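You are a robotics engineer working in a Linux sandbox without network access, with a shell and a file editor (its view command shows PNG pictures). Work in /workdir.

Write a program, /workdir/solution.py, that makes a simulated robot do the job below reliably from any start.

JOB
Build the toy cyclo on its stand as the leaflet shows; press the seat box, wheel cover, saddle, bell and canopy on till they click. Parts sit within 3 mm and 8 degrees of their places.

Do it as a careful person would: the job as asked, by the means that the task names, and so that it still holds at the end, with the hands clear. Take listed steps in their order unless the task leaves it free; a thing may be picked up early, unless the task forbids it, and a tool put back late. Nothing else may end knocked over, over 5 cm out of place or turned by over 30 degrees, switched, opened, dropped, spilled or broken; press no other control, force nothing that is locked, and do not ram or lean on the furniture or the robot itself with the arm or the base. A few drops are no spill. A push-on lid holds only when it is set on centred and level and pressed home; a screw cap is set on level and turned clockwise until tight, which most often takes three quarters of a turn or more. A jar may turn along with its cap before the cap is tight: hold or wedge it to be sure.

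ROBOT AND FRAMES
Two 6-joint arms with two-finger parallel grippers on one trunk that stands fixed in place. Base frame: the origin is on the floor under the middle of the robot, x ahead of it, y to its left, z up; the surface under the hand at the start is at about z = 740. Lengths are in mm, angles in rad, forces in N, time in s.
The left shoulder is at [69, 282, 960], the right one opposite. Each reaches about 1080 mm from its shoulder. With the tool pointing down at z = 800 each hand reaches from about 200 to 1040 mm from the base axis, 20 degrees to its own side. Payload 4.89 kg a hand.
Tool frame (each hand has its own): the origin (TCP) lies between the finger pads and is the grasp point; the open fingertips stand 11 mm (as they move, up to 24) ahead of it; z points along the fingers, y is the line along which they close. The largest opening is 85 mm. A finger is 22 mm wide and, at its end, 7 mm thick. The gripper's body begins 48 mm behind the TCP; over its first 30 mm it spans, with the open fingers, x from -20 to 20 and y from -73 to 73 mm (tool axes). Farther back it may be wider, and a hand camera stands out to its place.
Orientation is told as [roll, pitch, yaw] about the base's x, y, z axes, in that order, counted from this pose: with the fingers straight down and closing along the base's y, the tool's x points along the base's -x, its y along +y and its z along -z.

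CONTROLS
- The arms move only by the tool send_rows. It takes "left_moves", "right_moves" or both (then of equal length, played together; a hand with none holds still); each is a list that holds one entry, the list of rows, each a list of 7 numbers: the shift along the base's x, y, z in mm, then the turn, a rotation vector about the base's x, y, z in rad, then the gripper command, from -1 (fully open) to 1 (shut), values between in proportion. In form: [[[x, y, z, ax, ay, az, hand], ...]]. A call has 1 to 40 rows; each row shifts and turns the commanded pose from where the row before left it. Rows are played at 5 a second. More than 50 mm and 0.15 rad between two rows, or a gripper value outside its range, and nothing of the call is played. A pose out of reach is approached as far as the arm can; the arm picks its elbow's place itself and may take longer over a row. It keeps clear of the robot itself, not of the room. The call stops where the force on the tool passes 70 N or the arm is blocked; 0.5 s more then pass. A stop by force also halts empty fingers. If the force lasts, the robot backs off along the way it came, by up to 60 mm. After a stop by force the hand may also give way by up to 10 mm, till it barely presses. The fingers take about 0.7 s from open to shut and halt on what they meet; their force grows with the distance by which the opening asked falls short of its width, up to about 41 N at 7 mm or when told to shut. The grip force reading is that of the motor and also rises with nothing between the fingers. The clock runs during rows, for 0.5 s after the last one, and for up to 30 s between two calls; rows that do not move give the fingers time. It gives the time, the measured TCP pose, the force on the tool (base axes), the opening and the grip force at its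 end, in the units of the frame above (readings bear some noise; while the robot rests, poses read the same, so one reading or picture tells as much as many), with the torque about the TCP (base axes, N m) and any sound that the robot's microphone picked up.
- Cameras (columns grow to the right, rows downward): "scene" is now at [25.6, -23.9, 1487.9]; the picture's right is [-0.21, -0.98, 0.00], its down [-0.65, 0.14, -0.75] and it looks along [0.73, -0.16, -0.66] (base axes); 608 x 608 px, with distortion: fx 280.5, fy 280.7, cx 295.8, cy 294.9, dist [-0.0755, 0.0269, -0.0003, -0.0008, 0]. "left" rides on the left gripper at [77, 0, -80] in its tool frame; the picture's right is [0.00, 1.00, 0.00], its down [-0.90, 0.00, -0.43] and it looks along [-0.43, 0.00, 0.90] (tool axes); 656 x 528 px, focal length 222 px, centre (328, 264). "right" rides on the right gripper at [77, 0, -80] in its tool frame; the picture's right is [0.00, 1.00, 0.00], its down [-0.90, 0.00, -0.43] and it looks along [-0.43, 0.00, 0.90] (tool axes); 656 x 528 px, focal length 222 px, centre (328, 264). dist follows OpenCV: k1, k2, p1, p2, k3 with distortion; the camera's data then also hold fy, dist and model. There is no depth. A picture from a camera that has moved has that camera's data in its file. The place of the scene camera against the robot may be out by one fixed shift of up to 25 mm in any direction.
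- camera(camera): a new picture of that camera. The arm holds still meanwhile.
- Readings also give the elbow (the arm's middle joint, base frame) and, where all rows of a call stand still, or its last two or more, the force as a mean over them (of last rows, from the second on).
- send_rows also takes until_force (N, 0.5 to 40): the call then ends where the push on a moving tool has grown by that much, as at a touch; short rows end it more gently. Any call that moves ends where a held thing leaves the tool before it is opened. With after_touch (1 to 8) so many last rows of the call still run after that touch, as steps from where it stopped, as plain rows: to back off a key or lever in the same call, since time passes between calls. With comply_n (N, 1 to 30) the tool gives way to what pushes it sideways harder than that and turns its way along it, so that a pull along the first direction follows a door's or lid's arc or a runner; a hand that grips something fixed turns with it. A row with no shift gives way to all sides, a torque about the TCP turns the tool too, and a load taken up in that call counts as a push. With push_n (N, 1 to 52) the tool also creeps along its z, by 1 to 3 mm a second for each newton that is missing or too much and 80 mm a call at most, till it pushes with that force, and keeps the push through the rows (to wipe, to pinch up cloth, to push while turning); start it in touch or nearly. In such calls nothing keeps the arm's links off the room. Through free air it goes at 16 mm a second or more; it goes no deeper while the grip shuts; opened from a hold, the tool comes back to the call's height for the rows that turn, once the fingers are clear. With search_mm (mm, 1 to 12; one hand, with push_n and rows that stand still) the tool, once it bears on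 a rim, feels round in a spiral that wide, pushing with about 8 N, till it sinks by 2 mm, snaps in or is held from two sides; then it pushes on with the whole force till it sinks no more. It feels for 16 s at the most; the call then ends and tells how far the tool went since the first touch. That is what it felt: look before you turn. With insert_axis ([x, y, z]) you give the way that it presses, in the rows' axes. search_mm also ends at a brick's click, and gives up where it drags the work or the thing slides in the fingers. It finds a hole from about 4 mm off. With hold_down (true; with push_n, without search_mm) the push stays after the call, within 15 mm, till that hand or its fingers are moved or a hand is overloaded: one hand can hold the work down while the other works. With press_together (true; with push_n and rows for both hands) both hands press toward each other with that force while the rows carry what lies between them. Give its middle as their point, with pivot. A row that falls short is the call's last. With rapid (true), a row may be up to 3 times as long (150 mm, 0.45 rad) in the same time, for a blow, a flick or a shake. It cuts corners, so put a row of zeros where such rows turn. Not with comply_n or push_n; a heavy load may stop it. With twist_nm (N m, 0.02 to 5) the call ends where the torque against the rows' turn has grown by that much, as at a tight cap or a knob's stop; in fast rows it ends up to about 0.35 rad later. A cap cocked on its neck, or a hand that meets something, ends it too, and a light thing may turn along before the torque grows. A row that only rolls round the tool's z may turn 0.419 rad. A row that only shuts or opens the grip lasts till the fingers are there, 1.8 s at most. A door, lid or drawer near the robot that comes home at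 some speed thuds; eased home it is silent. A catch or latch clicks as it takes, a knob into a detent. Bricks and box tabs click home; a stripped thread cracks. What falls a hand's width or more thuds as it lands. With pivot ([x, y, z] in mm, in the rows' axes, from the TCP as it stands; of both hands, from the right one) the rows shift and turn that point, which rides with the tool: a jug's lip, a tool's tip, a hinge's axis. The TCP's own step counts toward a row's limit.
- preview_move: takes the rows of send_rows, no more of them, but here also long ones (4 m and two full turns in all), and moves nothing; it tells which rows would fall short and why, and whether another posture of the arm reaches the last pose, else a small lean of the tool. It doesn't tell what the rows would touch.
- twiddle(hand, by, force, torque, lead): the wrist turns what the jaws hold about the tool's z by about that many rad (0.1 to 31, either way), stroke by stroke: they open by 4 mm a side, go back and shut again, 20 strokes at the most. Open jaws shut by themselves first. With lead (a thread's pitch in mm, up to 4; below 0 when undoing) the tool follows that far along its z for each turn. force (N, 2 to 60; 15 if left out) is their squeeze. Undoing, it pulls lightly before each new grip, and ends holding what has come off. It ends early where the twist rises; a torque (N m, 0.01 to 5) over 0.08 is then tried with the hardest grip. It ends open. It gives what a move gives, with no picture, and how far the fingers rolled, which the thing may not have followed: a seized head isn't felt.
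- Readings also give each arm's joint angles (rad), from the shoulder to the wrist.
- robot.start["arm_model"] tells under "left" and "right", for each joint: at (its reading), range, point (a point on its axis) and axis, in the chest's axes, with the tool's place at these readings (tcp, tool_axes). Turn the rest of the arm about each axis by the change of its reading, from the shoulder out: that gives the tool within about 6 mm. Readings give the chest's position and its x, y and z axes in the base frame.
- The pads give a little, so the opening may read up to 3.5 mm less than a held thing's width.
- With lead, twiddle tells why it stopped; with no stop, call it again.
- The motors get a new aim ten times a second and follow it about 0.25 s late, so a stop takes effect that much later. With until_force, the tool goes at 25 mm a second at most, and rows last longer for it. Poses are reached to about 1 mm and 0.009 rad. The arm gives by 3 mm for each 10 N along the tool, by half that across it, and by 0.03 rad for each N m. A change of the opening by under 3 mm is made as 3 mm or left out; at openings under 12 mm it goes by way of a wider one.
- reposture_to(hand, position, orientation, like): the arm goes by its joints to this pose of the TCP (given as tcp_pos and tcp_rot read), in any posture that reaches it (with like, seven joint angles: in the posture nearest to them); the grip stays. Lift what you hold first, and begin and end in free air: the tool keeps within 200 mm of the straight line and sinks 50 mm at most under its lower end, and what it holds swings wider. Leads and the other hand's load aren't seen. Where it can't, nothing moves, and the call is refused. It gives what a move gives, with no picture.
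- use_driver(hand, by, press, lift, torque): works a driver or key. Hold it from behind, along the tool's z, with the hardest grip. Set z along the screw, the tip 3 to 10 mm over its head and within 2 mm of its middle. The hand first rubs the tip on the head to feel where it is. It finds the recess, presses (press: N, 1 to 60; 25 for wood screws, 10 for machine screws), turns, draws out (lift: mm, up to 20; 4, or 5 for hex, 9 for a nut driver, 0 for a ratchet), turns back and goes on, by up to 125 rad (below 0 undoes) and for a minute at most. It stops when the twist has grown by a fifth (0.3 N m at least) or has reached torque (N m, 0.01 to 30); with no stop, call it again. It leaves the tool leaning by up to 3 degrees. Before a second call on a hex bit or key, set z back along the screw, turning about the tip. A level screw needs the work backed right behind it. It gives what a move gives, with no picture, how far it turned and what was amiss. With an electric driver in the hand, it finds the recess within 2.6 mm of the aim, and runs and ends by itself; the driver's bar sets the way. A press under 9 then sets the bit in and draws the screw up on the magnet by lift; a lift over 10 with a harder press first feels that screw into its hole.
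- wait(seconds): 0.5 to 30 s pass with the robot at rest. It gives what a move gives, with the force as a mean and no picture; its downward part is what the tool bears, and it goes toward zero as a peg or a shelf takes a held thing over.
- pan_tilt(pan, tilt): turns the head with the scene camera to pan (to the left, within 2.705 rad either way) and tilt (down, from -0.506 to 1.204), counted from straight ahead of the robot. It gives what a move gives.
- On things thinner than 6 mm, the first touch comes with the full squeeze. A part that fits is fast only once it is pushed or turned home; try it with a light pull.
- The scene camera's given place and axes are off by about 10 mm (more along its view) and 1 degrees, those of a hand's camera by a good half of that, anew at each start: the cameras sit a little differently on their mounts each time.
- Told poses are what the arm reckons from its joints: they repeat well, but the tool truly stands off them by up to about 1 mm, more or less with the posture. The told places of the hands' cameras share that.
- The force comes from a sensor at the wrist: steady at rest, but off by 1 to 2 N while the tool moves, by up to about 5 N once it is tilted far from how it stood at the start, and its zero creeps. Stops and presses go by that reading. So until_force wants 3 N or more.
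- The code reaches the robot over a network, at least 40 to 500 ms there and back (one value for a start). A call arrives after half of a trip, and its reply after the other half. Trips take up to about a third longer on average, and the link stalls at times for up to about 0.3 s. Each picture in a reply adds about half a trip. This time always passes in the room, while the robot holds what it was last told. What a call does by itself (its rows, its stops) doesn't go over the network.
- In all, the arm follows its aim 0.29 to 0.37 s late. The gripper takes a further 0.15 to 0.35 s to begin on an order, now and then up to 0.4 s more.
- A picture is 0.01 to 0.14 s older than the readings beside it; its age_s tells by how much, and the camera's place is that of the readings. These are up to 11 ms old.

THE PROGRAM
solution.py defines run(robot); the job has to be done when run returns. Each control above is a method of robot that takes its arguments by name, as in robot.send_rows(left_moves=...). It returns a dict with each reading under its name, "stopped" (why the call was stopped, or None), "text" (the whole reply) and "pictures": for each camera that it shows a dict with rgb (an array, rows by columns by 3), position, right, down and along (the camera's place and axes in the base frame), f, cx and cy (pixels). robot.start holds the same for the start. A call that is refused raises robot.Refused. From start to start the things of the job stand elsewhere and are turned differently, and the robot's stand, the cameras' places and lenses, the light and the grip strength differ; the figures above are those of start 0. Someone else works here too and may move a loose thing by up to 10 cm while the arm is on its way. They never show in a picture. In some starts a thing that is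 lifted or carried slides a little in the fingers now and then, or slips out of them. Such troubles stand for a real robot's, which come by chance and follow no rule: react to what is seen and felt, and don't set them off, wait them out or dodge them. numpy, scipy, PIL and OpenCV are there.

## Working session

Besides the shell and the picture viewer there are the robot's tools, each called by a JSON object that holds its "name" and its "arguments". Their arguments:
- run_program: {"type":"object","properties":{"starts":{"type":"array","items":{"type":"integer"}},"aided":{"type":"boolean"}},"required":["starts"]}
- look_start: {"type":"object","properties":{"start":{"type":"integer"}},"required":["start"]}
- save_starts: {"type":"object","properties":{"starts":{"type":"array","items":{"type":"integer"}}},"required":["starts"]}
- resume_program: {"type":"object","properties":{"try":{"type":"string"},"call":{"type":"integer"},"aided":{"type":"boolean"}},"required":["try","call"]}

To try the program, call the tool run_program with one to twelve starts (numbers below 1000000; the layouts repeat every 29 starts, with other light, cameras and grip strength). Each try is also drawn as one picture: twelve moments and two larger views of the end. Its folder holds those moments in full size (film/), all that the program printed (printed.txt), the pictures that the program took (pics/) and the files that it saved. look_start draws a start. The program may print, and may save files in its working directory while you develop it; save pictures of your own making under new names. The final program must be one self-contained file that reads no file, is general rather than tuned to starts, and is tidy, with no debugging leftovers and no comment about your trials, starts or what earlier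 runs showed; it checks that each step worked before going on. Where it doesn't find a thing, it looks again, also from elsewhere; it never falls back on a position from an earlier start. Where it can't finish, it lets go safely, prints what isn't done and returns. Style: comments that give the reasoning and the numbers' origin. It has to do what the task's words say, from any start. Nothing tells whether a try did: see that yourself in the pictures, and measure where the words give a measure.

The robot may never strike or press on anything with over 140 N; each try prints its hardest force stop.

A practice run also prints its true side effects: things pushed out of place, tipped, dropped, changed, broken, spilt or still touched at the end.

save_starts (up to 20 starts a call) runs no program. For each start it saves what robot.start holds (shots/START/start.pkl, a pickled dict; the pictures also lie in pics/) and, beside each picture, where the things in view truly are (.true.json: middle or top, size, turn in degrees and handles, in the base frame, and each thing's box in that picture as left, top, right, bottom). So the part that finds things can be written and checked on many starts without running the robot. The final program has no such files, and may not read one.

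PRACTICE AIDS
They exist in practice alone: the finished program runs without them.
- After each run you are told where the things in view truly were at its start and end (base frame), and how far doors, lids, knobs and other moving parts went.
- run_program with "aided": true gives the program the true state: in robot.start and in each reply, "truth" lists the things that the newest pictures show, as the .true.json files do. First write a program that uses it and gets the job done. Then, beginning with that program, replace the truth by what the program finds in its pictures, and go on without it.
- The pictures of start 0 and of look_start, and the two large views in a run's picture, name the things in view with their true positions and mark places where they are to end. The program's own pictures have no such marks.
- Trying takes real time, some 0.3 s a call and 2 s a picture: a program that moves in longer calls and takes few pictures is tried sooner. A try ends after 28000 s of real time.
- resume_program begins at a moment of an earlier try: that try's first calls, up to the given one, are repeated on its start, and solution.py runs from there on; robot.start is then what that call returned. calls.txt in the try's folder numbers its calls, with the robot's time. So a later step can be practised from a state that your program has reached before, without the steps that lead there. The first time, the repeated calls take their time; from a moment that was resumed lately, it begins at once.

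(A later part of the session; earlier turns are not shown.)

```bash
cd /workdir && cat src/d_vision.py
```

```text
# ----------------------------------------------------------------------------
# Pictures and edge fitting
# ----------------------------------------------------------------------------

def tint(rgb):
    """Log brightness and two log colour ratios: light and colour cast only add to them."""
    r, g, b = np.moveaxis(np.log(np.asarray(rgb, np.float32) + 12), -1, 0)
    return np.stack([(r + g + b) / 3, r - g, g - b], -1)


GAMMA = 2.2  # of the pictures; edges blur in linear light
EDGE_WEIGHTS = np.array([0.45, 1.3, 1.0], np.float32)  # shadows change brightness, not colour
CREASE_STEP = (0.12, 0, 0)  # two faces of one paint differ by about a quarter in brightness
# What lies behind a border may be in the thing's shadow: its loss of log brightness, and the trust in that.
SHADES = ((0, 1), (0.35, 0.8), (0.7, 0.8))


class View:
    """One picture with its camera. mount: told camera axes -> true ones."""

    def __init__(self, picture, side=None):
        self.rgb = picture["rgb"]
        self.light = 255 * (self.rgb.astype(np.float32) / 255) ** GAMMA
        self.tints = tint(cv2.GaussianBlur(self.rgb.astype(np.float32), (0, 0), 0.7))
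        axes = np.array([picture["right"], picture["down"], picture["along"]]).T
        self.told = pose(picture["position"], Rotation.from_matrix(axes).as_matrix())
        self.f = np.array([picture["f"], picture.get("fy", picture["f"])])
        self.centre = np.array([picture["cx"], picture["cy"]]) - 0.5
        self.dist = np.array(picture.get("dist", np.zeros(5)), float)
        self.side, self.mount, self.hand = side, np.eye(4), []

    @property
    def camera(self):
        return self.told @ self.mount

    def pixels(self, local):
        """Pixels of points given in the camera's axes."""
        xy = local[..., :2] / np.maximum(local[..., 2:], 1e-3)
        if self.dist.any():
            k1, k2, p1, p2, k3 = self.dist
            x, y = xy[..., 0], xy[..., 1]
            r2 = np.minimum(x * x + y * y, 4.0)
            radial = 1 + r2 * (k1 + r2 * (k2 + r2 * k3))
            xy = np.stack([x * radial + 2 * p1 * x * y + p2 * (r2 + 2 * x * x),
                           y * radial + 2 * p2 * x * y + p1 * (r2 + 2 * y * y)], -1)
        return xy * self.f + self.centre

    def project(self, points):
        return self.pixels(apply(inv(self.camera), points))

    def rays(self, pixels):
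        xy = (pixels - self.centre) / self.f
        if self.dist.any():
            xy = cv2.undistortPoints(xy.reshape(-1, 1, 2), np.eye(3), self.dist).reshape(xy.shape)
        return unit(np.c_[xy, np.ones(len(xy))]) @ self.camera[:3, :3].T

    def inside(self, pixels, margin=3):
        size = np.array(self.rgb.shape[1::-1])
        return ((pixels > margin) & (pixels < size - 1 - margin)).all(-1)


def sample(image, pixels):
    pixels = pixels.astype(np.float32)
    return cv2.remap(image, pixels[..., 0], pixels[..., 1], cv2.INTER_LINEAR,
                     borderMode=cv2.BORDER_REPLICATE)


def outline(view, shape, T, others, spacing=2.5):
    """The visible borders that a shape would show at pose T.

    Gives per border point: its place on the shape, the way across it in the
    picture (toward the farther side), the step in tint that is due there, and
    whether it is a mere crease between like paints, which shows by its shading alone.
    """
    to_camera = inv(view.camera) @ T
    eye = inv(to_camera)[:3, 3]
    sight = shape.edge_point - eye
    front_a, front_b = dot(shape.edge_face_a, sight) < 0, dot(shape.edge_face_b, sight) < 0
    bend = dot(shape.edge_face_a, shape.edge_face_b)
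    rim = front_a != front_b
    k = np.flatnonzero(rim | (front_a & front_b & (bend < 0.8)))
    points, way = shape.edge_point[k], shape.edge_way[k]
    local = apply(to_camera, points)
    at = view.pixels(local)
    along = view.pixels(apply(to_camera, points + 0.1 * way)) - at
    # A rounded edge shows its rim a little inside of the sharp one.
    faces = shape.edge_face_a[k] + shape.edge_face_b[k]
    out = unit(np.cross(way, sight[k]))
    out *= np.sign(dot(out, faces))[:, None]
    points = points + (rim[k] * shape.edge_bevel[k])[:, None] * (out - faces / (1 + bend[k])[:, None])
    # Thin the samples out to one for every few pixels of border.
    share = np.minimum(norm(along) * 10 * shape.edge_length[k] / spacing, 1)
    keep = (local[:, 2] > 15) & view.inside(at) & (k * 0.618034 % 1 < share)
    points, at, along, distance = points[keep], at[keep], unit(along[keep]), norm(local[keep])
    across = np.c_[-along[:, 1], along[:, 0]]
    if not len(points):
        return points, across, points, np.zeros(0, bool)
    rays = view.rays(np.vstack([at + d * across for d in (-2.2, -0.9, 0, 0.9, 2.2)]))
    far, owner, paint, normal = cast(view.camera[:3, 3], rays, [(shape, T)] + others + view.hand)
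    far, owner, paint, normal = far.reshape(5, -1), owner.reshape(5, -1), paint.reshape(5, -1), normal.reshape(5, -1, 3)
    due = (TINTS[paint[3]] - TINTS[paint[1]]) * EDGE_WEIGHTS
    crease = norm(due) < 0.1
    way = np.where(far[3] >= far[1], 1, -1)[:, None]
    across, due = way * across, way * due
    due[crease] = CREASE_STEP
    keep = ((far[2] > distance - 2) & (paint[0] == paint[1]) & (paint[3] == paint[4])
            & ((owner[1] == 0) | (owner[3] == 0)) & (paint != PAINT["hand"]).all(0)
            & ~(crease & (dot(normal[1], normal[3]) > 0.6)))
    return points[keep], across[keep], due[keep], crease[keep]


def find_edges(view, at, across, due, crease, reach):
    """Searches across each border point for its step: pixel and clearness (0 to 1)."""
    t = np.arange(-reach - 1, reach + 1.01, 0.5)
    profile = sample(view.tints, at[:, None] + t[:, None] * across[:, None]) * EDGE_WEIGHTS
    step = profile[:, 4:] - profile[:, :-4]
    t = t[2:-2]
    response = 0
    for shade, trust in SHADES:
        shaded = due - np.outer(~crease, shade * EDGE_WEIGHTS[0] * X)
        along = dot(step, unit(shaded)[:, None])
        along[crease] = np.abs(along[crease])  # either face may be the brighter one
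        along *= np.clip(along / (norm(step) + 1e-6), 0, 1)  # steps of another colour count less
        response = np.maximum(response, trust * along / (0.5 * np.maximum(norm(shaded), CREASE_STEP[0])[:, None]))
    strength = np.minimum(response, 1.5)
    peak = np.zeros_like(response, bool)
    peak[:, 1:-1] = (response[:, 1:-1] >= response[:, :-2]) & (response[:, 1:-1] > response[:, 2:])
    score = np.where(peak, strength * np.exp(-0.5 * (t / reach) ** 2), 0)
    best = score.argmax(1)
    clear = np.where(score.max(1) > 0, np.clip(strength[np.arange(len(at)), best], 0, 1), 0)
    found = at + t[best][:, None] * across
    # The logarithm draws a blurred edge to its dark side, so the fine place is the
    # centroid of the step in the plain values, with brightness again counting less.
    u = np.arange(-2, 2.01, 0.5)
    for _ in range(2):
        values = sample(view.light, found[:, None] + u[:, None] * across[:, None])
        rise = values[:, -2:].mean(1) - values[:, :2].mean(1)
        grey = unit(values.mean(1))
        rise -= (0.85 * ~crease * dot(rise, grey))[:, None] * grey
        slope = np.maximum(dot(np.diff(values, axis=1), rise[:, None]), 0) ** 2
        found += (slope @ (u[1:] - 0.25) / (slope.sum(1) + 1e-6))[:, None] * across
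    return found, clear


class Freedom:
    """A rigid motion that a fit may give to the named bodies, or to the cameras of some views.

    shift and turn are the spreads expected along and about the frame's axes.
    """

    def __init__(self, moves, shift, turn, frame=None):
        self.moves, self.frame = moves, frame
        self.spread = np.r_[np.broadcast_to(shift, 3), np.broadcast_to(turn, 3)] + 1e-6
        self.amount = np.zeros(6)

    @property
    def motion(self):
        return pose(self.amount[:3], rot(self.amount[3:]))


class Support:
    """How well the pictures bear out a body's borders."""

    def __init__(self):
        self.borders = self.matched = self.evidence = 0.0

    def add(self, matched, crease):
        self.borders += (~crease).sum()
        self.matched += matched[~crease].sum()
        self.evidence += (matched - 0.4).sum()  # by chance, some 0.2 to 0.3 of the points match

    @property
    def share(self):
        return self.matched / max(self.borders, 1)


def fit(views, poses, freedoms, reaches=(6, 3, 2)):
    """Moves bodies and cameras till the bodies' borders lie on the pictures' edges.

    Gives the new poses and the support of each body that was free. reaches are the
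    pixels searched on either side of a border in each round.
    """
    start, poses, mounts = poses, dict(poses), [view.mount for view in views]
    cameras_free = any(f.frame is None for f in freedoms)
    names = [n for n in poses if cameras_free or any(n in f.moves for f in freedoms)]
    spread = np.concatenate([f.spread for f in freedoms])
    for reach in reaches:
        borders = []
        for view, name in itertools.product(views, names):
            others = [(SHAPES[n], T) for n, T in poses.items() if n != name]
            points, across, due, crease = outline(view, SHAPES[name], poses[name], others)
            if len(points) > 3:
                at = view.project(apply(poses[name], points))
                borders.append((view, name, points, across, crease, *find_edges(view, at, across, due, crease, reach)))
        for _ in range(4):
            amounts = np.concatenate([f.amount for f in freedoms])
            normal, pull = np.diag(spread ** -2), amounts / spread ** 2
            support = {name: Support() for name in names}
            for view, name, points, across, crease, found, clear in borders:
                world = apply(poses[name], points)
                local = apply(inv(view.camera), world)
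                miss = dot(view.pixels(local) - found, across)
                slope = across * view.f / local[:, 2:]
                slope = np.c_[slope, -dot(slope, local[:, :2]) / local[:, 2]] @ view.camera[:3, :3].T
                jacobian = np.zeros((len(miss), len(spread)))
                for k, f in enumerate(freedoms):
                    if name in f.moves or view in f.moves:
                        frame, sign = (view.camera, -1) if f.frame is None else (f.frame, 1)
                        lever = np.cross(world - frame[:3, 3], slope)
                        jacobian[:, 6 * k:6 * k + 6] = sign * np.c_[slope @ frame[:3, :3], lever @ frame[:3, :3]]
                # An edge is found to 0.4 px; those of one body in one picture share an error of 0.06 px and 0.05 mm.
                weight = clear ** 2 * np.where(crease, 0.3, 1) / (1 + (miss / (0.25 * reach)) ** 2)
                weight /= 0.4 ** 2 + (0.06 ** 2 + (0.05 * view.f[0] / local[:, 2]) ** 2) * len(miss)
                normal += jacobian.T @ (jacobian * weight[:, None])
                pull += jacobian.T @ (weight * miss)
                support[name].add(clear * np.exp(-0.5 * (miss / 0.8) ** 2), crease)
            for f, change in zip(freedoms, np.linalg.solve(normal, pull).reshape(-1, 6)):
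                f.amount = f.amount - change
            for name in names:
                poses[name] = start[name]
                for f in freedoms:
                    if name in f.moves:
                        poses[name] = f.frame @ f.motion @ inv(f.frame) @ poses[name]
            for view, mount in zip(views, mounts):
                view.mount = functools.reduce(np.matmul, [f.motion for f in freedoms if view in f.moves], mount)
    return poses, support
```

```bash
cd /workdir && cat src/e_find.py
```

```text
# ----------------------------------------------------------------------------
# Finding things on the table
# ----------------------------------------------------------------------------

WORK_AREA = np.array([(230, -800), (1200, 540)])  # all that the hands reach
TABLE_TOP = np.array([(-550, -360), (785, 420)])  # in the axes of the stand, which is screwed to it
SIGHTS = unit(np.array([d for d in itertools.product((-2, -1, 0, 1, 2), repeat=3) if max(map(abs, d)) == 2], float))
ON_TABLE, ANY_WAY = np.eye(6)[[0, 1, 5]], 0.6 * np.eye(6)  # the ways in which a thing can move: shift, turn
RANDOM = np.random.default_rng(0)


def in_area(points, area):
    return ((points[..., :2] > area[0]) & (points[..., :2] < area[1])).all(-1)


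class Canvas:
    """A view at half size: how well each pixel matches each paint, and what is known to be there."""

    def __init__(self, view, known):
        self.view, self.eye, self.drawn = view, view.camera[:3, 3], {}
        rows, self.columns = view.rgb.shape[0] // 2, view.rgb.shape[1] // 2
        pixels = 2.0 * np.mgrid[:self.columns, :rows].T.reshape(-1, 2)
        self.rays = view.rays(pixels)
        self.hand_far, _, self.hand_paint, _ = cast(self.eye, self.rays, view.hand)
        ground = self.eye + self.rays * ((TABLE_Z - self.eye[2]) / np.minimum(self.rays[:, 2:], -1e-3))
        self.usable = in_area(ground, WORK_AREA) & np.isinf(self.hand_far)
        if "stand" in known:  # the robot's dark base, beyond the table's edge, looks like tyres
            self.usable &= in_area(apply(inv(known["stand"]), ground), TABLE_TOP)
        bare = self.usable & np.isinf(self._draw(known)[0])
        tints = view.tints[:2 * rows:2, :2 * self.columns:2].reshape(-1, 3)
        table = self._table_tint(tints, pixels / view.centre - 1, bare if bare.sum() > 500 else np.isinf(self.hand_far))
        self.match = self._matches(tints - table)

    @staticmethod
    def _table_tint(tints, at, bare):
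        """The table is the main bright thing in view; a quadratic follows its lighting."""
        u, v = at.T
        terms = np.c_[np.ones(len(u)), u, v, u * u, u * v, v * v]
        t, b = tints[bare][::5], terms[bare][::5]
        level, bend = np.median(t[t[:, 0] >= np.median(t[:, 0])], 0), np.zeros((6, 3))
        for width in (2, 1.5, 1, 1):
            weight = np.exp(-0.5 * norm((t - level - b @ bend) / np.multiply(width, (0.08, 0.02, 0.03))) ** 2)[:, None]
            stiffness = np.diag([1e-6, 1, 1, 1, 1, 1]) * 0.002 * len(t)
            bend = np.linalg.solve(b.T @ (b * weight) + stiffness, b.T @ (weight * (t - level)))
        return level + terms @ bend

    @staticmethod
    def _matches(tints):
        """Per paint and pixel, 1 where no paint fits better, falling to 0."""
        likelihood = []
        for mean, (gloss,) in zip(TINTS, GLOSS):
            a, b = unit(mean[1:] - TINTS[PAINT["grey"], 1:] + 1e-3)
            scale = np.array([(1 / 0.27, 0, 0), np.array((0, a, b)) / gloss, np.array((0, -b, a)) / (0.012 + 0.3 * gloss)])
            miss = (tints - mean).astype(np.float32) @ scale.T.astype(np.float32)
            likelihood.append((1 + dot(miss, miss) / 5) ** -4 / np.float32(gloss))
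        return (likelihood / np.maximum(np.max(likelihood, 0), 0.02)) ** 0.7

    def _draw(self, poses):
        """Per pixel, the distance and the paint of the nearest of these bodies."""
        nearest, paint = self.hand_far, self.hand_paint
        for name, T in poses.items():
            if name not in self.drawn or self.drawn[name][0] is not T:
                far, _, painted, _ = cast(self.eye, self.rays, [(SHAPES[name], T)])
                self.drawn[name] = T, far.astype(np.float32), painted.astype(np.uint8)
            _, far, painted = self.drawn[name]
            nearest, paint = np.minimum(nearest, far), np.where(far < nearest, painted, paint)
        return nearest, paint

    def narrow_to(self, point, radius):
        """Keeps searches to the surroundings of a point."""
        self.usable &= norm(np.cross(self.rays, point - self.eye)) < radius

    def explain(self, poses):
        """Takes these bodies as known; gain is then what each paint would explain better."""
        self.far, paint = self._draw(poses)
        # A pixel that matches neither paint counts a little against the new one.
        self.gain = self.match - np.maximum(self.match[paint, np.arange(len(paint))], 0.3 * (1 - self.match))


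@functools.cache
def skin_in_sight(shape):
    """Some skin points, their paints and normals, and their areas where they show toward each of SIGHTS."""
    k = np.linspace(0, len(shape.skin) - 1, min(len(shape.skin), 320)).astype(int)
    points, areas = shape.skin[k], []
    for way in SIGHTS:
        eye = shape.middle + 3000 * way
        far = cast(eye, unit(points - eye), [(shape, np.eye(4))])[0]
        areas.append(far > norm(points - eye) - 0.5)
    areas = np.array(areas) * shape.skin_area.sum() / len(k)
    keep = (areas.max(0) > 0) & ~np.isin(shape.skin_paint[k], [PAINT[p] for p in ("cream", "spokes", "steel")])  # these tell nothing
    return points[keep], shape.skin_paint[k][keep], shape.skin_normal[k][keep], areas[:, keep]


def on_table(name, T):
    """A thing turned as at T, touching the table, with its middle over the origin."""
    shape = SHAPES[name]
    return shifted(T, -np.r_[apply(T, shape.middle)[:2], apply(T, shape.corners)[:, 2].min() - TABLE_Z])


@functools.cache
def resting_poses(name):
    """The ways in which a thing can lie on the table, at the origin; the upright one first."""
    shape = SHAPES[name]
    hull, weight_at = ConvexHull(shape.corners), shape.weight_at
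    height = -(hull.equations[:, :3] @ weight_at + hull.equations[:, 3])
    downs = [-Z]
    for k in np.argsort(height):
        down = hull.equations[k, :3]
        foot = weight_at + height[k] * down
        stable = (hull.equations[:, :3] @ foot + hull.equations[:, 3]).max() < 0.01
        if name in ROUND:
            new = all(abs((apply(same, downs) - down) @ ROUND[name]).min() > 0.2 for same in SAME_AFTER[name])
        else:
            new = all(max(apply(same, downs) @ down) < 0.9 for same in SAME_AFTER[name])
        if stable and new:
            downs.append(down)
    return [on_table(name, pose(axes=swing_onto(down, -Z))) for down in downs]


def middles(shape, poses):
    return poses[:, :3, :3] @ shape.middle + poses[:, :3, 3]


def nudged(shape, poses, shifts, turns):
    """Many poses, each turned about the shape's middle and shifted."""
    moved = poses.copy()
    moved[:, :3, :3] = Rotation.from_rotvec(turns).as_matrix() @ poses[:, :3, :3]
    moved[:, :3, 3] += middles(shape, poses) + shifts - middles(shape, moved)
    return moved


def painted_area(canvases, shape, poses):
    """Per pose: the area (mm2, summed over the views) that it explains, and that which it shows."""
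    if len(poses) > 300:  # by portions, to save memory
        return np.hstack([painted_area(canvases, shape, some) for some in np.array_split(poses, len(poses) // 300 + 1)])
    points, paints, normals, areas = skin_in_sight(shape)
    explained, shown = np.zeros(len(poses)), np.zeros(len(poses))
    for canvas in canvases:
        T = inv(canvas.view.camera) @ poses
        local = points @ T[:, :3, :3].transpose(0, 2, 1) + T[:, None, :3, 3]
        way = -np.einsum("hi,hij->hj", middles(shape, T), T[:, :3, :3])
        at = canvas.view.pixels(local)
        inside = canvas.view.inside(at)
        column, row = np.moveaxis(np.where(inside[..., None], at / 2 + 0.5, 0).astype(int), -1, 0)
        k = row * canvas.columns + column
        distance = np.sqrt(dot(local, local))
        facing = np.maximum(way @ normals.T - dot(points - shape.middle, normals), 0) / distance
        area = areas[(way @ SIGHTS.T).argmax(1)] * facing * (inside & (distance < canvas.far[k]))
        explained += dot(area, canvas.gain[paints, k])
        shown += area.sum(1)
    return explained, shown


def first_guesses(canvases, shape, rests, count, tumbled):
    """Random poses that each put a skin point on the ray of a pixel with that point's paint."""
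    points, paints, *_ = skin_in_sight(shape)
    guesses = [np.zeros((0, 4, 4))]
    for canvas, paint in itertools.product(canvases, np.unique(paints)):
        pixels, own = np.flatnonzero(canvas.usable & (canvas.gain[paint] > 0.6)), points[paints == paint]
        n = min(int(count / len(canvases) * len(own) / len(points)) + 1, 30 * len(pixels))
        if n:
            T = nudged(shape, RANDOM.choice(rests, n), 0, RANDOM.uniform(0, 2 * np.pi, (n, 1)) * Z)
            if tumbled:  # leaning on something, or lying on it
                T = nudged(shape, T, RANDOM.exponential(30, (n, 1)) * Z, RANDOM.normal(0, 0.25, (n, 3)))
            rays = canvas.rays[RANDOM.choice(pixels, n)]
            point = np.einsum("hij,hj->hi", T[:, :3, :3], RANDOM.choice(own, n)) + T[:, :3, 3]
            T[:, :3, 3] += canvas.eye + rays * (point[:, 2:] - canvas.eye[2]) / rays[:, 2:] - point
            guesses.append(T)
    guesses = np.vstack(guesses)
    return guesses[in_area(middles(shape, guesses), WORK_AREA)]


def distinct(name, poses, scores, apart, count):
    """The indices of the best poses that differ from each other in place or by 25 degrees."""
    chosen, order, at = [], np.argsort(-scores), middles(SHAPES[name], poses)
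    while len(order) and len(chosen) < count:
        best = order[0]
        chosen.append(best)
        order = order[(norm(at[order] - at[best]) > apart) | (likeness(name, poses[order], poses[best]).max(0) < 0.9)]
    return chosen


def climb(canvases, shape, poses, steps, ways):
    """Improves each pose by random steps of falling size (mm)."""
    for step in np.repeat(steps, len(ways) - 3 or 1):
        change = step * RANDOM.normal(size=(10 * len(poses), len(ways))) @ ways
        change[::10] = 0
        tries = nudged(shape, np.repeat(poses, 10, axis=0), change[:, :3], change[:, 3:] * 1.5 / shape.radius)
        scores = painted_area(canvases, shape, tries)[0].reshape(-1, 10)
        poses = tries[10 * np.arange(len(poses)) + scores.argmax(1)]
    return poses, scores.max(1)


def search(canvases, name, rests, tumbled):
    """The few poses at which a thing explains most of the pictures."""
    shape, rests, ways = SHAPES[name], np.array(rests), ANY_WAY if tumbled else ON_TABLE
    poses = first_guesses(canvases, shape, rests, 1600 * min(len(rests), 3), tumbled)
    if not len(poses):
        return []
    reach = min(0.25 * shape.radius + 3, 30)
    poses = poses[distinct(name, poses, painted_area(canvases, shape, poses)[0], reach, 24)]
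    poses, scores = climb(canvases, shape, poses, np.geomspace(reach, 3, 6), ways)
    # Most parts look much the same turned round, so the best place gets all turns and sides.
    best = poses[scores.argmax()]
    if tumbled:
        turns = nudged(shape, np.tile(best, (24, 1, 1)), 0, Rotation.create_group("O").as_rotvec() @ best[:3, :3].T)
    else:
        rest = rests[(rests[:, 2, :3] @ best[2, :3]).argmax()]
        yaws = rotvec(best[:3, :3] @ rest[:3, :3].T)[2] + np.tile(np.arange(4) * np.pi / 2, len(rests))
        turns = nudged(shape, np.repeat(rests, 4, axis=0), apply(best, shape.middle) * (1, 1, 0), np.outer(yaws, Z))
    poses = np.vstack([poses[distinct(name, poses, scores, reach, 6)], turns])
    poses, scores = climb(canvases, shape, poses, np.geomspace(0.7 * reach, 0.7, 10), ways)
    least = scores.max() - 0.3 * abs(scores.max())
    return [poses[k] for k in distinct(name, poses, scores, reach, 6 if tumbled else 4) if scores[k] > least]


def search_between_pads(canvas, name, T, tool, down):
    """The few poses at which a part that may have slid from T in the fingers explains most of a picture."""
    shape, (x, y, z) = SHAPES[name], tool[:3, :3].T
    sunk = np.array([shifted(T, by * down) for by in np.arange(2, 26, 0.5)])  # farther, it would have left the pads
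    turns = RANDOM.normal(0, 0.12, (600, 1)) * y
    shifts = RANDOM.uniform((-12, -6), (12, 26), (600, 2)) @ (np.cross(y, down), down)
    poses = nudged(shape, np.tile(T, (600, 1, 1)), shifts + np.cross(turns, apply(T, shape.middle) - tool[:3, 3]), turns)
    poses = poses[distinct(name, poses, painted_area([canvas], shape, poses)[0], 5, 8)]
    ways = np.array([np.r_[x, 0, 0, 0], np.r_[z, 0, 0, 0], np.r_[0, 0, 0, 0.5 * y]])
    poses, scores = climb([canvas], shape, poses, np.geomspace(2.5, 0.5, 6), ways)
    return [*sunk[distinct(name, sunk, painted_area([canvas], shape, sunk)[0], 3, 2)], *poses[distinct(name, poses, scores, 4, 2)]]


def upright(T):
    return T[2, 2] > 0.9995


def floor_under(name, T, known):
    """How far above the table lies the surface under a thing's middle."""
    shape = SHAPES[name]
    points = np.vstack([apply(U, SHAPES[other].points) for other, U in known.items()])
    middle, reach = apply(T, shape.middle), 0.3 * shape.radius
    return within(points, middle - (reach, reach, np.inf), middle + (reach, reach, 0))[:, 2].max(initial=TABLE_Z) - TABLE_Z


def loose_freedom(name, T, shift):
    """The freedom of a loose thing; unless it stands upright, its height and tilt are unsure too."""
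    tilt, lift = (0.002, 0.2) if upright(T) or name == "bell" else (0.15, 2.0)
    turn = min(2 * shift / SHAPES[name].radius, 0.3)
    return Freedom([name], (shift, shift, lift), (tilt, tilt, turn), pose(apply(T, SHAPES[name].middle)))


def misfit(name, T, known):
    """By how many mm a thing would sink into the table or into other things, or float above them."""
    shape = SHAPES[name]
    gaps = [clearance(shape.solids, T, apply(U, SHAPES[other].points)) for other, U in known.items()]
    return abs(min([apply(T, shape.corners)[:, 2].min() - TABLE_Z] + gaps))


def ends_swapped(views, name, T):
    """Above 0 where the pictures show a hole in the top of a part at T, or none in its underside."""
    evidence = 0
    for view, (z, inward) in itertools.product(views, ((0, 1), (2 * SHAPES[name].middle[2], -1))):
        rings = np.array([apply(T, np.insert(circle(0, 0, radius, 12), 2, z, 1)) for radius in (1, 2, 6)])
        if inward * unit(rings[0, 0] - view.camera[:3, 3]) @ T[:3, 2] > 0.45:
            brightness = sample(view.tints, view.project(rings))[..., 0]
            # A hole is darker than its rim by 0.85 to 1.4, the middle of a glossy top by up to 0.45.
            evidence += inward * (0.6 - np.median(brightness[2]) + brightness[:2].min())
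    return evidence


class Sighting(NamedTuple):
    pose: np.ndarray
    area: float  # that it explains, mm2
    paint_share: float  # of the area that it shows
    support: Support

    @property
    def plausible(self):
        """A thing shows 0.4 to 0.95 of its paint and 0.35 to 0.95 of its borders; by chance both stay under 0.3."""
        borders, share = self.support.borders, self.support.share
        return borders > 100 and share > 0.55 or borders > 15 and min(self.paint_share, share) > 0.22 and (
            share > 0.42 or self.paint_share + share > 0.9)


def sighting(canvases, name, known, T, freedom, reaches=(5, 4, 3, 2)):
    """Fits a thing from pose T on, and weighs the result."""
    for canvas in canvases:
        canvas.explain(known)
    poses, support = fit([canvas.view for canvas in canvases], {**known, name: T}, [freedom], reaches)
    explained, shown = np.ravel(painted_area(canvases, SHAPES[name], poses[name][None]))
    return Sighting(poses[name], explained, explained / max(shown, 1), support[name])


def find(canvases, name, known, rests, tumbled=False, expected=()):
    """The best sighting of a thing, or None. Of about equal ones the expected, or else an upright one, wins."""
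    for canvas in canvases:
        canvas.explain(known)
    askew = search(canvases, name, rests, True) if tumbled else []
    guesses = [*expected, *askew * (name != "bell")]  # the bell is too small to lean, and too glossy to show a tilt
    for floor in {0, *(floor_under(name, T, known) for T in askew[:1])}:
        for sides in (rests[:1], rests[1:]) if tumbled else [rests]:
            guesses += search(canvases, name, [shifted(T, floor * Z) for T in sides], False)
    found = [sighting(canvases, name, known, T, loose_freedom(name, T, 5)) for T in guesses]
    if not found:
        return None
    most_area, most_evidence = max(max(s.area for s in found), 1), max(max(s.support.evidence for s in found), 10)
    merits = [2 * s.area / most_area + s.support.evidence / most_evidence
              + (0.2 if k < len(expected) else 0.1 * upright(s.pose) - (s.support.borders < 10))
              - (0.1 * np.clip(misfit(name, s.pose, known) - 2, 0, 8) if tumbled else 0) for k, s in enumerate(found)]
    best = found[np.argmax(merits)]
    if tumbled and name in ALIKE_ENDS and ends_swapped([canvas.view for canvas in canvases], name, best.pose) > 0:
        T = turned(best.pose, np.pi * best.pose[:3, 0], apply(best.pose, SHAPES[name].middle))
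        return sighting(canvases, name, known, T, loose_freedom(name, T, 5))
    return best
```

```bash
cd /workdir && cat src/f_arm.py src/g_plan.py
```

```text
# ----------------------------------------------------------------------------
# Arms
# ----------------------------------------------------------------------------

CAMERA_IN_TOOL = np.array([77.0, 0.0, -80.0])
FULL_OPENING = 85.0
LINK_RADIUS = 62.0
SAFE_Z = TABLE_Z + 320  # the fingertips pass 40 mm above the leaflet


def fingertip(opening):
    """How far the tips stand ahead of the TCP: 11 to 24 mm, swung on links of 57 mm."""
    return 11 + 0.935 * (np.sqrt(57.15 ** 2 - (opening / 2 - 4.9) ** 2) - 43.05)


@functools.cache
def hand_solids(opening, with_body=True):
    """The gripper in the tool's axes; its own camera sees only the fingers and the palm."""
    half, tip, share = opening / 2, fingertip(opening), opening / FULL_OPENING
    knuckle_y, knuckle_z = 55 + 8 * share, -67 - 21 * share
    links = np.array([(half + 0.5, tip - 38), (half + 13, tip - 37), (half + 30, tip - 44), (half + 33, tip - 50),
                      (knuckle_y + 7, knuckle_z), (knuckle_y, knuckle_z - 8), (30, -97), (6, -80)])
    links = links[ConvexHull(links).vertices]
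    solids = [prism([(21, -48), (40, -80), (38, -100), (-38, -100), (-40, -80), (-21, -48)], 0, -22, 22, "hand")]
    for side in (1, -1):
        solids += [box(-11, 11, side * half, side * (half + 7), tip - 38, tip, "hand"),
                   box(-8, 8, side * (half + 7), side * (half + 12.5), tip - 40, tip - 6, "hand"),
                   prism(links * (side, 1), 0, -19.5, 19.5, "hand")]
    if with_body:  # wrist, camera and the connector opposite it
        solids += [rod(2, 0, 0, 41, -210, -92, "hand", sides=10), box(38, 101, -16, 16, -126, -78, "hand"),
                   box(-63, -30, -18, 18, -122, -80, "hand")]
    return solids


def line(A, B, step=40.0):
    """Poses on the straight way from A to B, one for each row; a row may turn by 0.15 rad."""
    distance, angle = gap(A, B)
    count = int(max(distance / step, angle / 0.13)) + 1
    return [between(A, B, k / count) for k in range(1, count + 1)]


@functools.cache
def hand_in_view(opening):
    """What the hand hides from its camera, with a millimetre to spare."""
    solids = []
    for s in hand_solids(opening, False):
        grown = s.corners + np.sign(s.corners - s.middle) * (1.0, 0.5, 1.0)
        solids.append(Solid(*np.split(grown, 2), "hand"))
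    return Shape(solids, step=10)


class Trouble(Exception):
    """A step didn't work."""


class Arm:
    """One arm: its readings, its kinematics and plain moves."""

    def __init__(self, robot, side, sounds):
        self.robot, self.side, self.sounds = robot, side, sounds
        model = robot.start["arm_model"][side]
        point, axis = np.array(model["point"]), np.array(model["axis"])
        flat = np.eye(3) - np.outer(axis[1], axis[1])
        wrist = point[5] + axis[5] * ((point[6] - point[5]) @ axis[5])
        self.base = point[0] + robot.start["chest position"]
        self.outside = np.sign(self.base[1])
        self.sense = np.sign(axis[0][2])  # the left arm mirrors the right
        self.upper, self.fore = norm((point[3] - point[1]) @ flat), norm((point[4] - point[3]) @ flat)
        self.link, self.offset = norm((wrist - point[4]) @ flat), (wrist - point[0]) @ axis[1]
        self.tool_length = norm(model["tcp"] - wrist)
        # Stay clear of the joints' stops, and of a stretched elbow or wrist, where the arm is unsteady.
        self.limits = np.delete(model["range"], 2, 0) + (0.08, -0.08)
        self.limits[2, 0], self.limits[4] = 0.35, (0.5, np.pi - 0.5)
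        self.home = pose((400, self.outside * 490, SAFE_Z), TOOL_DOWN)
        self.parked_twin = cKDTree(self.skeleton(self.home) * (1, -1, 1))
        self.mount = np.eye(4)
        self.grip = -1.0
        self.read(robot.start)

    def listen(self, reply):
        self.sounds += re.findall("snap|pop|thud", str(reply.get("heard")).replace("click", "snap"))
        return reply

    def read(self, reply):
        turn = Rotation.from_euler("xyz", reply[f"{self.side}_tcp_rot"]).as_matrix()
        self.tool = pose(reply[f"{self.side}_tcp_pos"], turn @ TOOL_DOWN)
        self.opening = reply[f"{self.side}_grip_width"]
        return self.listen(reply)

    def joints(self, T, slack=0.0):
        """The joint angles (elbow up) for a pose of the tool; None if out of reach."""
        ahead = T[:3, 2]
        wrist = T[:3, 3] - self.tool_length * ahead - self.base
        span = np.hypot(wrist[0], wrist[1])
        if span < abs(self.offset) + 60:
            return None
        pan = np.arctan2(wrist[1], wrist[0]) - np.arcsin(self.offset / span)
        outward, sideways = rot(pan * Z).T[:2]
        link = unit(np.cross(ahead, sideways))
        r, z = (wrist - self.link * link) @ np.c_[outward, Z]
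        cosine = (r * r + z * z - self.upper ** 2 - self.fore ** 2) / (2 * self.upper * self.fore)
        if abs(cosine) >= 1 + 0.1 * slack:
            return None
        cosine = np.clip(cosine, -1, 1)
        elbow = np.arccos(cosine)
        shoulder = np.arctan2(r, z) - np.arctan2(self.fore * np.sin(elbow), self.upper + self.fore * cosine)
        roll = np.arctan2(link @ T[:3, 1], -link @ T[:3, 0])
        q = np.array([self.sense * pan, shoulder, elbow, shoulder + elbow + np.arctan2(link[2], link @ outward),
                      np.arccos(np.clip(self.sense * ahead @ sideways, -1, 1)), self.sense * roll])
        return q if (q > self.limits[:, 0] - slack).all() and (q < self.limits[:, 1] + slack).all() else None

    def posture(self, q):
        """The tool's pose at joint angles q, and the corners of the arm's line from shoulder to wrist."""
        pan = rot(self.sense * q[0] * Z)
        bent = pan @ rot((q[1] + q[2] - q[3]) * Y)
        aside = self.offset * pan[:, 1]
        links = [aside, self.upper * pan @ rot(q[1] * Y) @ Z, -aside, self.fore * pan @ rot((q[1] + q[2]) * Y) @ Z,
                 aside, self.link * bent[:, 0]]
        corners = self.base + np.cumsum(links, axis=0)
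        axes = bent @ rot(self.sense * (np.pi / 2 - q[4]) * X) @ TOOL_DOWN @ rot(self.sense * q[5] * Z)
        return pose(corners[-1] + self.tool_length * axes[:, 2], axes), corners

    def spine(self, T):
        """Points along the arm as far as the hand's root; the links lie within LINK_RADIUS of them."""
        q = self.joints(T, slack=0.4)
        if q is None:
            return None
        corners = np.vstack([self.posture(q)[1], apply(T, -170 * Z)])
        return np.vstack([np.linspace(a, b, int(norm(b - a) / 45) + 2) for a, b in itertools.pairwise(corners)])

    def skeleton(self, T):
        return np.vstack([self.spine(T), apply(T, [CAMERA_IN_TOOL, -60 * Z, 0 * Z])])

    def passes(self, T, other, spare=10):
        """Whether the arm at T keeps clear of the other one, given as a tree of its skeleton."""
        return other.query(self.skeleton(T))[0].min() > 2 * LINK_RADIUS + spare

    def swing(self, A, B):
        """Poses from A to B with all joints turning evenly, which keeps them within their ranges."""
        a, b = self.joints(A, slack=0.4), self.joints(B, slack=0.4)
        coarse = [self.posture(q)[0] for q in np.linspace(a, b, 9)]
        count = int(8 * max(max(np.divide(gap(*pair), (42, 0.13))) for pair in itertools.pairwise(coarse))) + 1
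        return [self.posture(q)[0] for q in np.linspace(a, b, count + 1)[1:]]

    def send(self, rows, **options):
        """Plays rows; tells whether they ended at the touch that was asked for."""
        rows = [[*map(float, row), self.grip] for row in rows]
        try:
            stopped = self.read(self.robot.send_rows(**{f"{self.side}_moves": [rows]}, **options))["stopped"]
        except self.robot.Refused as refusal:
            raise Trouble(str(refusal)) from refusal
        if stopped and ("until_force" not in options or "left the tool" in stopped):
            raise Trouble(stopped)
        return bool(stopped)

    def follow(self, poses, **options):
        rows = [np.r_[B[:3, 3] - A[:3, 3], rotvec(B[:3, :3] @ A[:3, :3].T)]
                for A, B in itertools.pairwise([self.tool] + poses)]
        return any(self.send(rows[first:first + 40], **options) for first in range(0, len(rows), 40))

    def move(self, T, step=40.0, **options):
        return self.follow(line(self.tool, T, step), **options)

    def bear_down(self, force, **options):
        """Pushes straight down, however the tool is tilted; a slanting push would lever parts off."""
        self.send(np.zeros((4, 6)), push_n=force, insert_axis=[0, 0, -1], **options)

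    def set_opening(self, opening):
        self.grip = float(np.clip(1 - 2 * opening / FULL_OPENING, -1, 1))
        self.send(np.zeros((2, 6)))

    def look(self):
        view = View(self.listen(self.robot.camera(camera=self.side))["pictures"][self.side], self.side)
        view.mount, view.hand = self.mount, [(hand_in_view(round(self.opening)), self.tool)]
        return view


# ----------------------------------------------------------------------------
# Planning grasps and ways
# ----------------------------------------------------------------------------

def across_disc(y, diameter, bites):
    """Pinches on a disc's rim, for when it has fallen on its side."""
    return [((0, y, 0), rot(k * 30 * DEG * Y) @ X, diameter, bites, 2) for k in range(6)]


# Per part, the pairs of faces that the pads can take: a point between them, the closing axis,
# the width, how far the fingertips may reach past that point (best first), and a cost.
PINCHES = {
    "frame": [((55, 0, 8), Y, 21.8, (4, 0), 0), ((20, 0, 8), Y, 53.8, (4, 0), 1), ((105, 0, 8), Y, 21.8, (4,), 4),
              ((77.5, 0, 8), Z, 15.9, (8, 2), 4), ((2, 0, 8), Z, 15.9, (-8,), 4)],
    "single wheel": [((0, 0, 0), Y, 9.3, (-16, -23, -28), 0)] + across_disc(0, 79.8, (4, 1)),
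    "pedal crank": [((0, 0, 0), Y, 36, (-3, -5.5, -7.5), 0)] + across_disc(15, 27.8, (3,)) + across_disc(-15, 27.8, (3,)),
    "front wheel pair": [pinch for y in (50, -50)
                         for pinch in [((0, y, 0), Y, 9.3, (-16, -23, -28), 0)] + across_disc(y, 79.8, (4,))],
    "seat box": [((0, 0, 14), Y, 53.6, (4, -2, -7), 0), ((0, 0, 14), X, 67.6, (4, -2, -7), 0.2)],
    "wheel cover": [((0, 0, 22), Y, 46.8, (8, 0, -8), 0), ((0, 0, 21.2), Z, 42.5, (4, -4), 3)]
                   + [((x, 0, 13), Y, 46.8, (8,), 2) for x in (28, -28)],
    "footrest": [((0, 0, 8), Y, 53.6, (4, 0), 0), ((-14, 0, 26), Y, 53.6, (11, 5), 1.5), ((0, 0, 8), X, 31.8, (4,), 2)]
                + [((-17.4, y, 29), unit(np.array((0.93, 0, 0.37))), 5.8, (6, 2), 3) for y in (0, 17, -17)],
    "saddle": [((-2.2, 0, 62), X, 43.2, (9, 4, 1), 0), ((0, 0, 7), X, 37.8, (4, 1), 0.3),
               ((0, 0, 7), Y, 19.8, (4, 1), 0.3), ((0, 0, 33), X, 10, (5,), 2), ((0, 0, 33), Y, 10, (5,), 2)],
    "seat pad": [((0, 0, 8.5), axis, 49.6, (4.5, 0, -5), 0) for axis in (Y, X)],
    "handlebar": [((0, 0, 74), X, 19.8, (12, 4), 0)] + [((0, 0, z), axis, 19.8, (8, 4, 0), cost)
                                                      for axis in (X, Y) for z, cost in ((45, 1), (20, 2))],
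    "bell": [((0, 0, z), rot(k * 30 * DEG * Z) @ Y, 17.9, bites, cost)
             for k in range(6) for z, bites, cost in ((7, (4.5, 2), 0), (10, (3, 1), 0.5))],
    "backrest": [((0, 0, 65), Y, 53.8, (12, 4, 0, -4), 0), ((0, 0, 73), X, 13.8, (6,), 0.5),
                 ((0, 0, 40), Y, 53.8, (4, 0, -4), 1), ((-2.5, 0, 44), X, 18.7, (4, -10), 2)],
    "canopy": [((30, 0, 9.5), Y, 53.8, (6, 2, -4), 0), ((0, 0, 9.5), Y, 53.8, (6, 2, -4), 2),
               ((-28, 0, 9.5), Y, 53.8, (6, 2, -4), 4), ((34, 0, 9.5), Z, 19, (4, -10), 3)],
}
STEEPEST_TILT = 62 * DEG  # beyond this the wrist meets the table
STEEPEST_LEAN = 35 * DEG  # of the closing axis out of the level
FINAL_TILT_WEIGHT = 3  # seen aslant, a held part's lean is unsure by degrees, and then it binds on its pegs
TALLEST = 90.0  # of the loose parts
LOOK_BACK = 70.0  # from this far a part lies in the middle of the hand's picture
SLIDE = 24.0  # a part that slides farther than this in the fingers leaves them
LEANS = (0.6, 0.94)  # of the angle of balance; the second is for what would else need a turn of over 120 degrees
PLAY = (10, 7, 5, 3.5, 2.5)  # by how much each open finger may stand off the part, best first


class Grasp(NamedTuple):
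    tool: np.ndarray  # in the part's axes
    width: float
    cost: float
    rough: bool = False  # then the part may turn as the fingers shut


class Stop(NamedTuple):
    """An arm with a grasp at one pose of the part."""
    part: np.ndarray
    opening: float
    out: np.ndarray  # the way that the open hand comes and goes
    cost: float


class Hop(NamedTuple):
    """One carry of a part: to its place (final), or to the table for another grasp."""
    arm: Arm
    grasp: Grasp
    start: Stop
    end: Stop
    final: bool
    cost: float


@functools.cache
def grasps(name):
    """Each pinch from all round; set off sideways, a tilted pad gets deeper with its corner."""
    found = []
    for point, axis, width, bites, cost in PINCHES[name]:
        for angle, (rank, bite), aside in itertools.product(np.arange(48) * 7.5 * DEG, enumerate(bites), (0, 6, -6)):
            ahead = rot(angle * axis) @ (-Z if abs(axis[2]) < 0.01 else Y)
            for y in (axis, -axis):
                axes = np.c_[np.cross(y, ahead), y, ahead]
                tool = pose(point + axes @ (aside, 0, bite - fingertip(width)), axes)
                found.append(Grasp(tool, width, cost + 0.4 * rank + 0.1 * abs(aside)))
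    return found


def rough_grasps(name, T):
    """Pinches from about above on whatever sticks out of a part that lies askew or hemmed in."""
    shape, found = SHAPES[name], []
    for yaw, lean in itertools.product(np.arange(24) * 15 * DEG, (0 * X, 0.5 * Y, -0.5 * Y, 0.35 * X, -0.35 * X)):
        axes = T[:3, :3].T @ rot(yaw * Z) @ rot(lean) @ TOOL_DOWN
        points, weight_at = shape.points @ axes, shape.weight_at @ axes
        for x in np.arange(points[:, 0].min() - 4, points[:, 0].max() + 5, 5):
            band = points[abs(points[:, 0] - x) < 11]
            for bite in (6, 9, 13, 20, 30) if len(band) else ():
                tip = band[:, 2].min() + bite
                taken = band[band[:, 2] < tip]
                low, high = taken[:, 1].min(), taken[:, 1].max()
                # Both pads have to bear well within their rims and face to face, or they squeeze the part out.
                inner = taken[(abs(taken[:, 0] - x) < 8.5) & (taken[:, 2] < tip - 2.5)]
                a, b = inner[inner[:, 1] < low + 0.6], inner[inner[:, 1] > high - 0.6]
                if len(a) and len(b) and 5 < (width := high - low) < FULL_OPENING - 8:
                    if (slant := norm((a.mean(0) - b.mean(0))[::2]) / width) < 0.5:
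                        tool = pose(axes @ (x, (low + high) / 2, tip - fingertip(width)), axes)
                        found.append(Grasp(tool, width, 4 * slant + 12 / bite + abs(x - weight_at[0]) / 15, True))
    return found


def way_out(tool):
    """The most upward direction in which open fingers slide off what lies between them."""
    return unit(Z - tool[2, 1] * tool[:3, 1])


def tilt_cost(tools, widths):
    """A tool that points straight down is best; endless if it tilts too far or a fingertip meets the table."""
    x, y, z, height = np.moveaxis(tools[..., 2, :], -1, 0)
    lowest = height + fingertip(widths) * z - 11 * np.abs(x) - (widths / 2 + 7) * np.abs(y)
    tilt = np.arccos(np.clip(-z, -1, 1))
    usable = (tilt < STEEPEST_TILT) & (np.abs(y) < np.sin(STEEPEST_LEAN)) & (lowest > TABLE_Z + 1.8)
    return np.where(usable, (tilt / (35 * DEG)) ** 2 + tilt / (60 * DEG), np.inf)


def leaning(name, rest, share):
    """Poses on an edge, tilted by a share of the angle of balance, from which a part falls back to rest."""
    shape, poses = SHAPES[name], []
    level = next((axis for axis in rest[:3, :3].T if abs(axis[2]) < 0.1), X)
    for axis in [rot(k * np.pi / 2 * Z) @ level for k in range(4)]:
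        tilted = [turned(rest, k * DEG * axis, apply(rest, shape.middle)) for k in range(90)]
        tilted = [shifted(T, (TABLE_Z - apply(T, shape.corners)[:, 2].min()) * Z) for T in tilted]
        balanced = np.argmax(np.diff([apply(T, shape.weight_at)[2] for T in tilted[10:]]) < 0) + 10
        poses.append(tilted[int(share * balanced)])
    return poses


class Room:
    """What the arms have to keep clear of: the table, the things on it, and the wall behind."""

    def __init__(self, poses):
        self.points = np.asfortranarray(np.vstack([apply(T, SHAPES[name].points) for name, T in poses.items()]))
        self.tree, self.stops = cKDTree(self.points), {}
        self.wall = apply(poses["leaflet"], SHAPES["leaflet"].corners)[:, 0].max() + 30  # it stands before the wall

    def clearance(self, solids, T):
        """From the things and the wall, and from the table."""
        corners = apply(T, np.vstack([s.corners for s in solids]))
        near = within(self.points, corners.min(0) - 30, corners.max(0) + 30)
        return min(clearance(solids, T, near), self.wall - corners[:, 0].max()), corners[:, 2].min() - TABLE_Z

    def has_room_for(self, arm, T, spare=8):
        spine = arm.spine(T)
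        return (spine is not None and self.tree.query(spine, distance_upper_bound=100)[0].min() > LINK_RADIUS + 8
                and spine[:, 2].min() > TABLE_Z + LINK_RADIUS + spare and spine[:, 0].max() < self.wall - LINK_RADIUS)

    def rise(self, name, part):
        """How far above this pose a part is clear of everything, even if it slides in the fingers."""
        clear = (up for up in range(16, 110, 3) if min(self.clearance(SHAPES[name].solids, shifted(part, up * Z))) > 11)
        return next(clear, 110) + SLIDE - 11

    def sidestep(self, load):
        """The level shift after which a held part has a free way up; it may have fallen under something."""
        bodies = (SHAPES[load.name].solids, load.pose), (hand_solids(round(load.arm.opening)), load.arm.tool)

        def free(by):
            return min(self.clearance(solids, shifted(T, by + 2 * Z))[0] for solids, T in bodies)

        least = min(free(0), 2) - 0.5
        steps = [length * rot(k * 30 * DEG * Z) @ X for length in (6, 12, 20, 30, 45) for k in range(12)]
        for by in [0 * X] + steps if least > -1.5 else ():  # else it sits on its pegs
            if all(free(k / 5 * by) > least for k in range(6)) and all(free(by + up * Z) > 1.5 for up in range(4, 110, 5)):
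                return by
        return 0 * X

    def stop(self, arm, name, grasp, part):
        """How and at what cost an arm can take or leave a part there; None if it can't."""
        tool = part @ grasp.tool
        across = max(-arm.outside * tool[1, 3], 0)  # into the other arm's half, where that one waits
        if across > 330 or arm.joints(tool) is None or across and not arm.passes(tool, arm.parked_twin, 40):
            return None
        shut, own = hand_solids(round(grasp.width)), apply(part, SHAPES[name].points)
        things, table = self.clearance(shut, tool)
        # A closer look may tilt the hand by 5 degrees more, which takes the wrist 22 mm nearer the table.
        if min(things, table) < 1.2 or clearance(shut, tool, own) < -0.6 or not self.has_room_for(arm, tool, 26):
            return None
        # From above if that will do; else, as under the handlebar's bar, along the fingers.
        for out in [way_out(tool)] + [-tool[:3, 2]] * int(tool[2, 2] > -0.95):
            options = []
            for play in PLAY if arm.joints(shifted(tool, LOOK_BACK * out)) is not None else ():
                opening = min(grasp.width + 2 * play, FULL_OPENING)
                hand, free = hand_solids(round(opening)), min(things + 2, play + 1)
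                for up in (0, 12, 25, 45, 70, 110):
                    T = shifted(tool, up * out)
                    free = min(free, self.clearance(hand, T)[0], clearance(hand, T, own, play) + 1)
                    if free < 1.2:
                        break
                else:
                    options.append((free, opening))
                    if free >= min(things + 2, play):
                        break
            if options:
                free, opening = max(options)
                return Stop(part, opening, out, 5 / free + across / 400)
        return None

    def best_hop(self, arms, name, start, ends, worst=np.inf, final=False, tried=(), rough=False):
        """The cheapest carry from start to one of the ends, trying the least tilted grasps first."""
        options = rough_grasps(name, start) if rough else grasps(name)
        if not ends or not options:
            return None
        tools, widths, costs, _ = map(np.array, zip(*options))
        for grasp in tried:  # lest a carry be repeated in vain, those within 25 degrees of it cost more
            costs += 0.7 * ((tools[:, :3, :3] * grasp.tool[:3, :3]).sum((1, 2)) > 2.8)
        costs = (tilt_cost(start @ tools, widths) + costs
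                 + (FINAL_TILT_WEIGHT if final else 1) * np.array([tilt_cost(end @ tools, widths) for end in ends]))
        best = None
        for e, g in zip(*np.unravel_index(costs.argsort(None), costs.shape)):
            if costs[e, g] + 0.9 >= worst:  # each stop adds at least 0.45 for its clearance
                break
            for arm in arms:
                stops = []
                for part in (start, ends[e]):
                    # A part's turned likenesses share their stops.
                    key = arm.side, options[g].width, (np.round(np.r_[part @ tools[g], part[2:]], 3) + 0).tobytes()
                    if key not in self.stops and all(stops):
                        self.stops[key] = self.stop(arm, name, options[g], part)
                    stops.append(self.stops.get(key) and self.stops[key]._replace(part=part))
                if all(stops) and (cost := costs[e, g] + stops[0].cost + stops[1].cost) < worst:
                    best, worst = Hop(arm, options[g], *stops, final, cost), cost
        return best

    def way(self, arm, goal, other, load=None):
        """Poses up, across and down to a goal, as low as is safe; None if there is no way.

        load is a held shape with its pose in the tool's axes.
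        """
        hand, start = hand_solids(round(arm.opening)), arm.tool
        beside = cKDTree(other.skeleton(other.tool))

        def clear(T, margin):
            free = self.clearance(hand, T) + (self.clearance(load[0].solids, T @ load[1]) if load else ())
            return min(free) >= margin and self.has_room_for(arm, T) and arm.passes(T, beside)

        def raised(T, height):
            """Above T, drawn in toward the shoulder if the arm is too short for that."""
            inward = unit((arm.base - T[:3, 3]) * (1, 1, 0))
            above = [shifted(T, (height - T[2, 3]) * Z + pull * inward) for pull in range(0, 161, 20)]
            return next((U for U in above if arm.joints(U, slack=0.03) is not None), None)

        # The empty hand passes above all that someone may have moved; a load stays low, lest it fall far.
        lowest = max(start[2, 3], goal[2, 3], 0 if load else TABLE_Z + TALLEST + 40)
        margin = SLIDE + 6 if load else 22
        wedged = not clear(start, 0.5)  # then straight up is the way out in any case
        for height in np.arange(lowest, TABLE_Z + 420, 20):
            a, b = raised(start, height), raised(goal, height)
            if a is None or b is None:
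                continue
            across, up, down = arm.swing(a, b), line(start, a, 30), line(b, goal, 30)
            if all(clear(T, margin) for T in [a] + across) and all(clear(T, 0.5) for T in ([] if wedged else up) + down):
                return up + across + down
        return None
```

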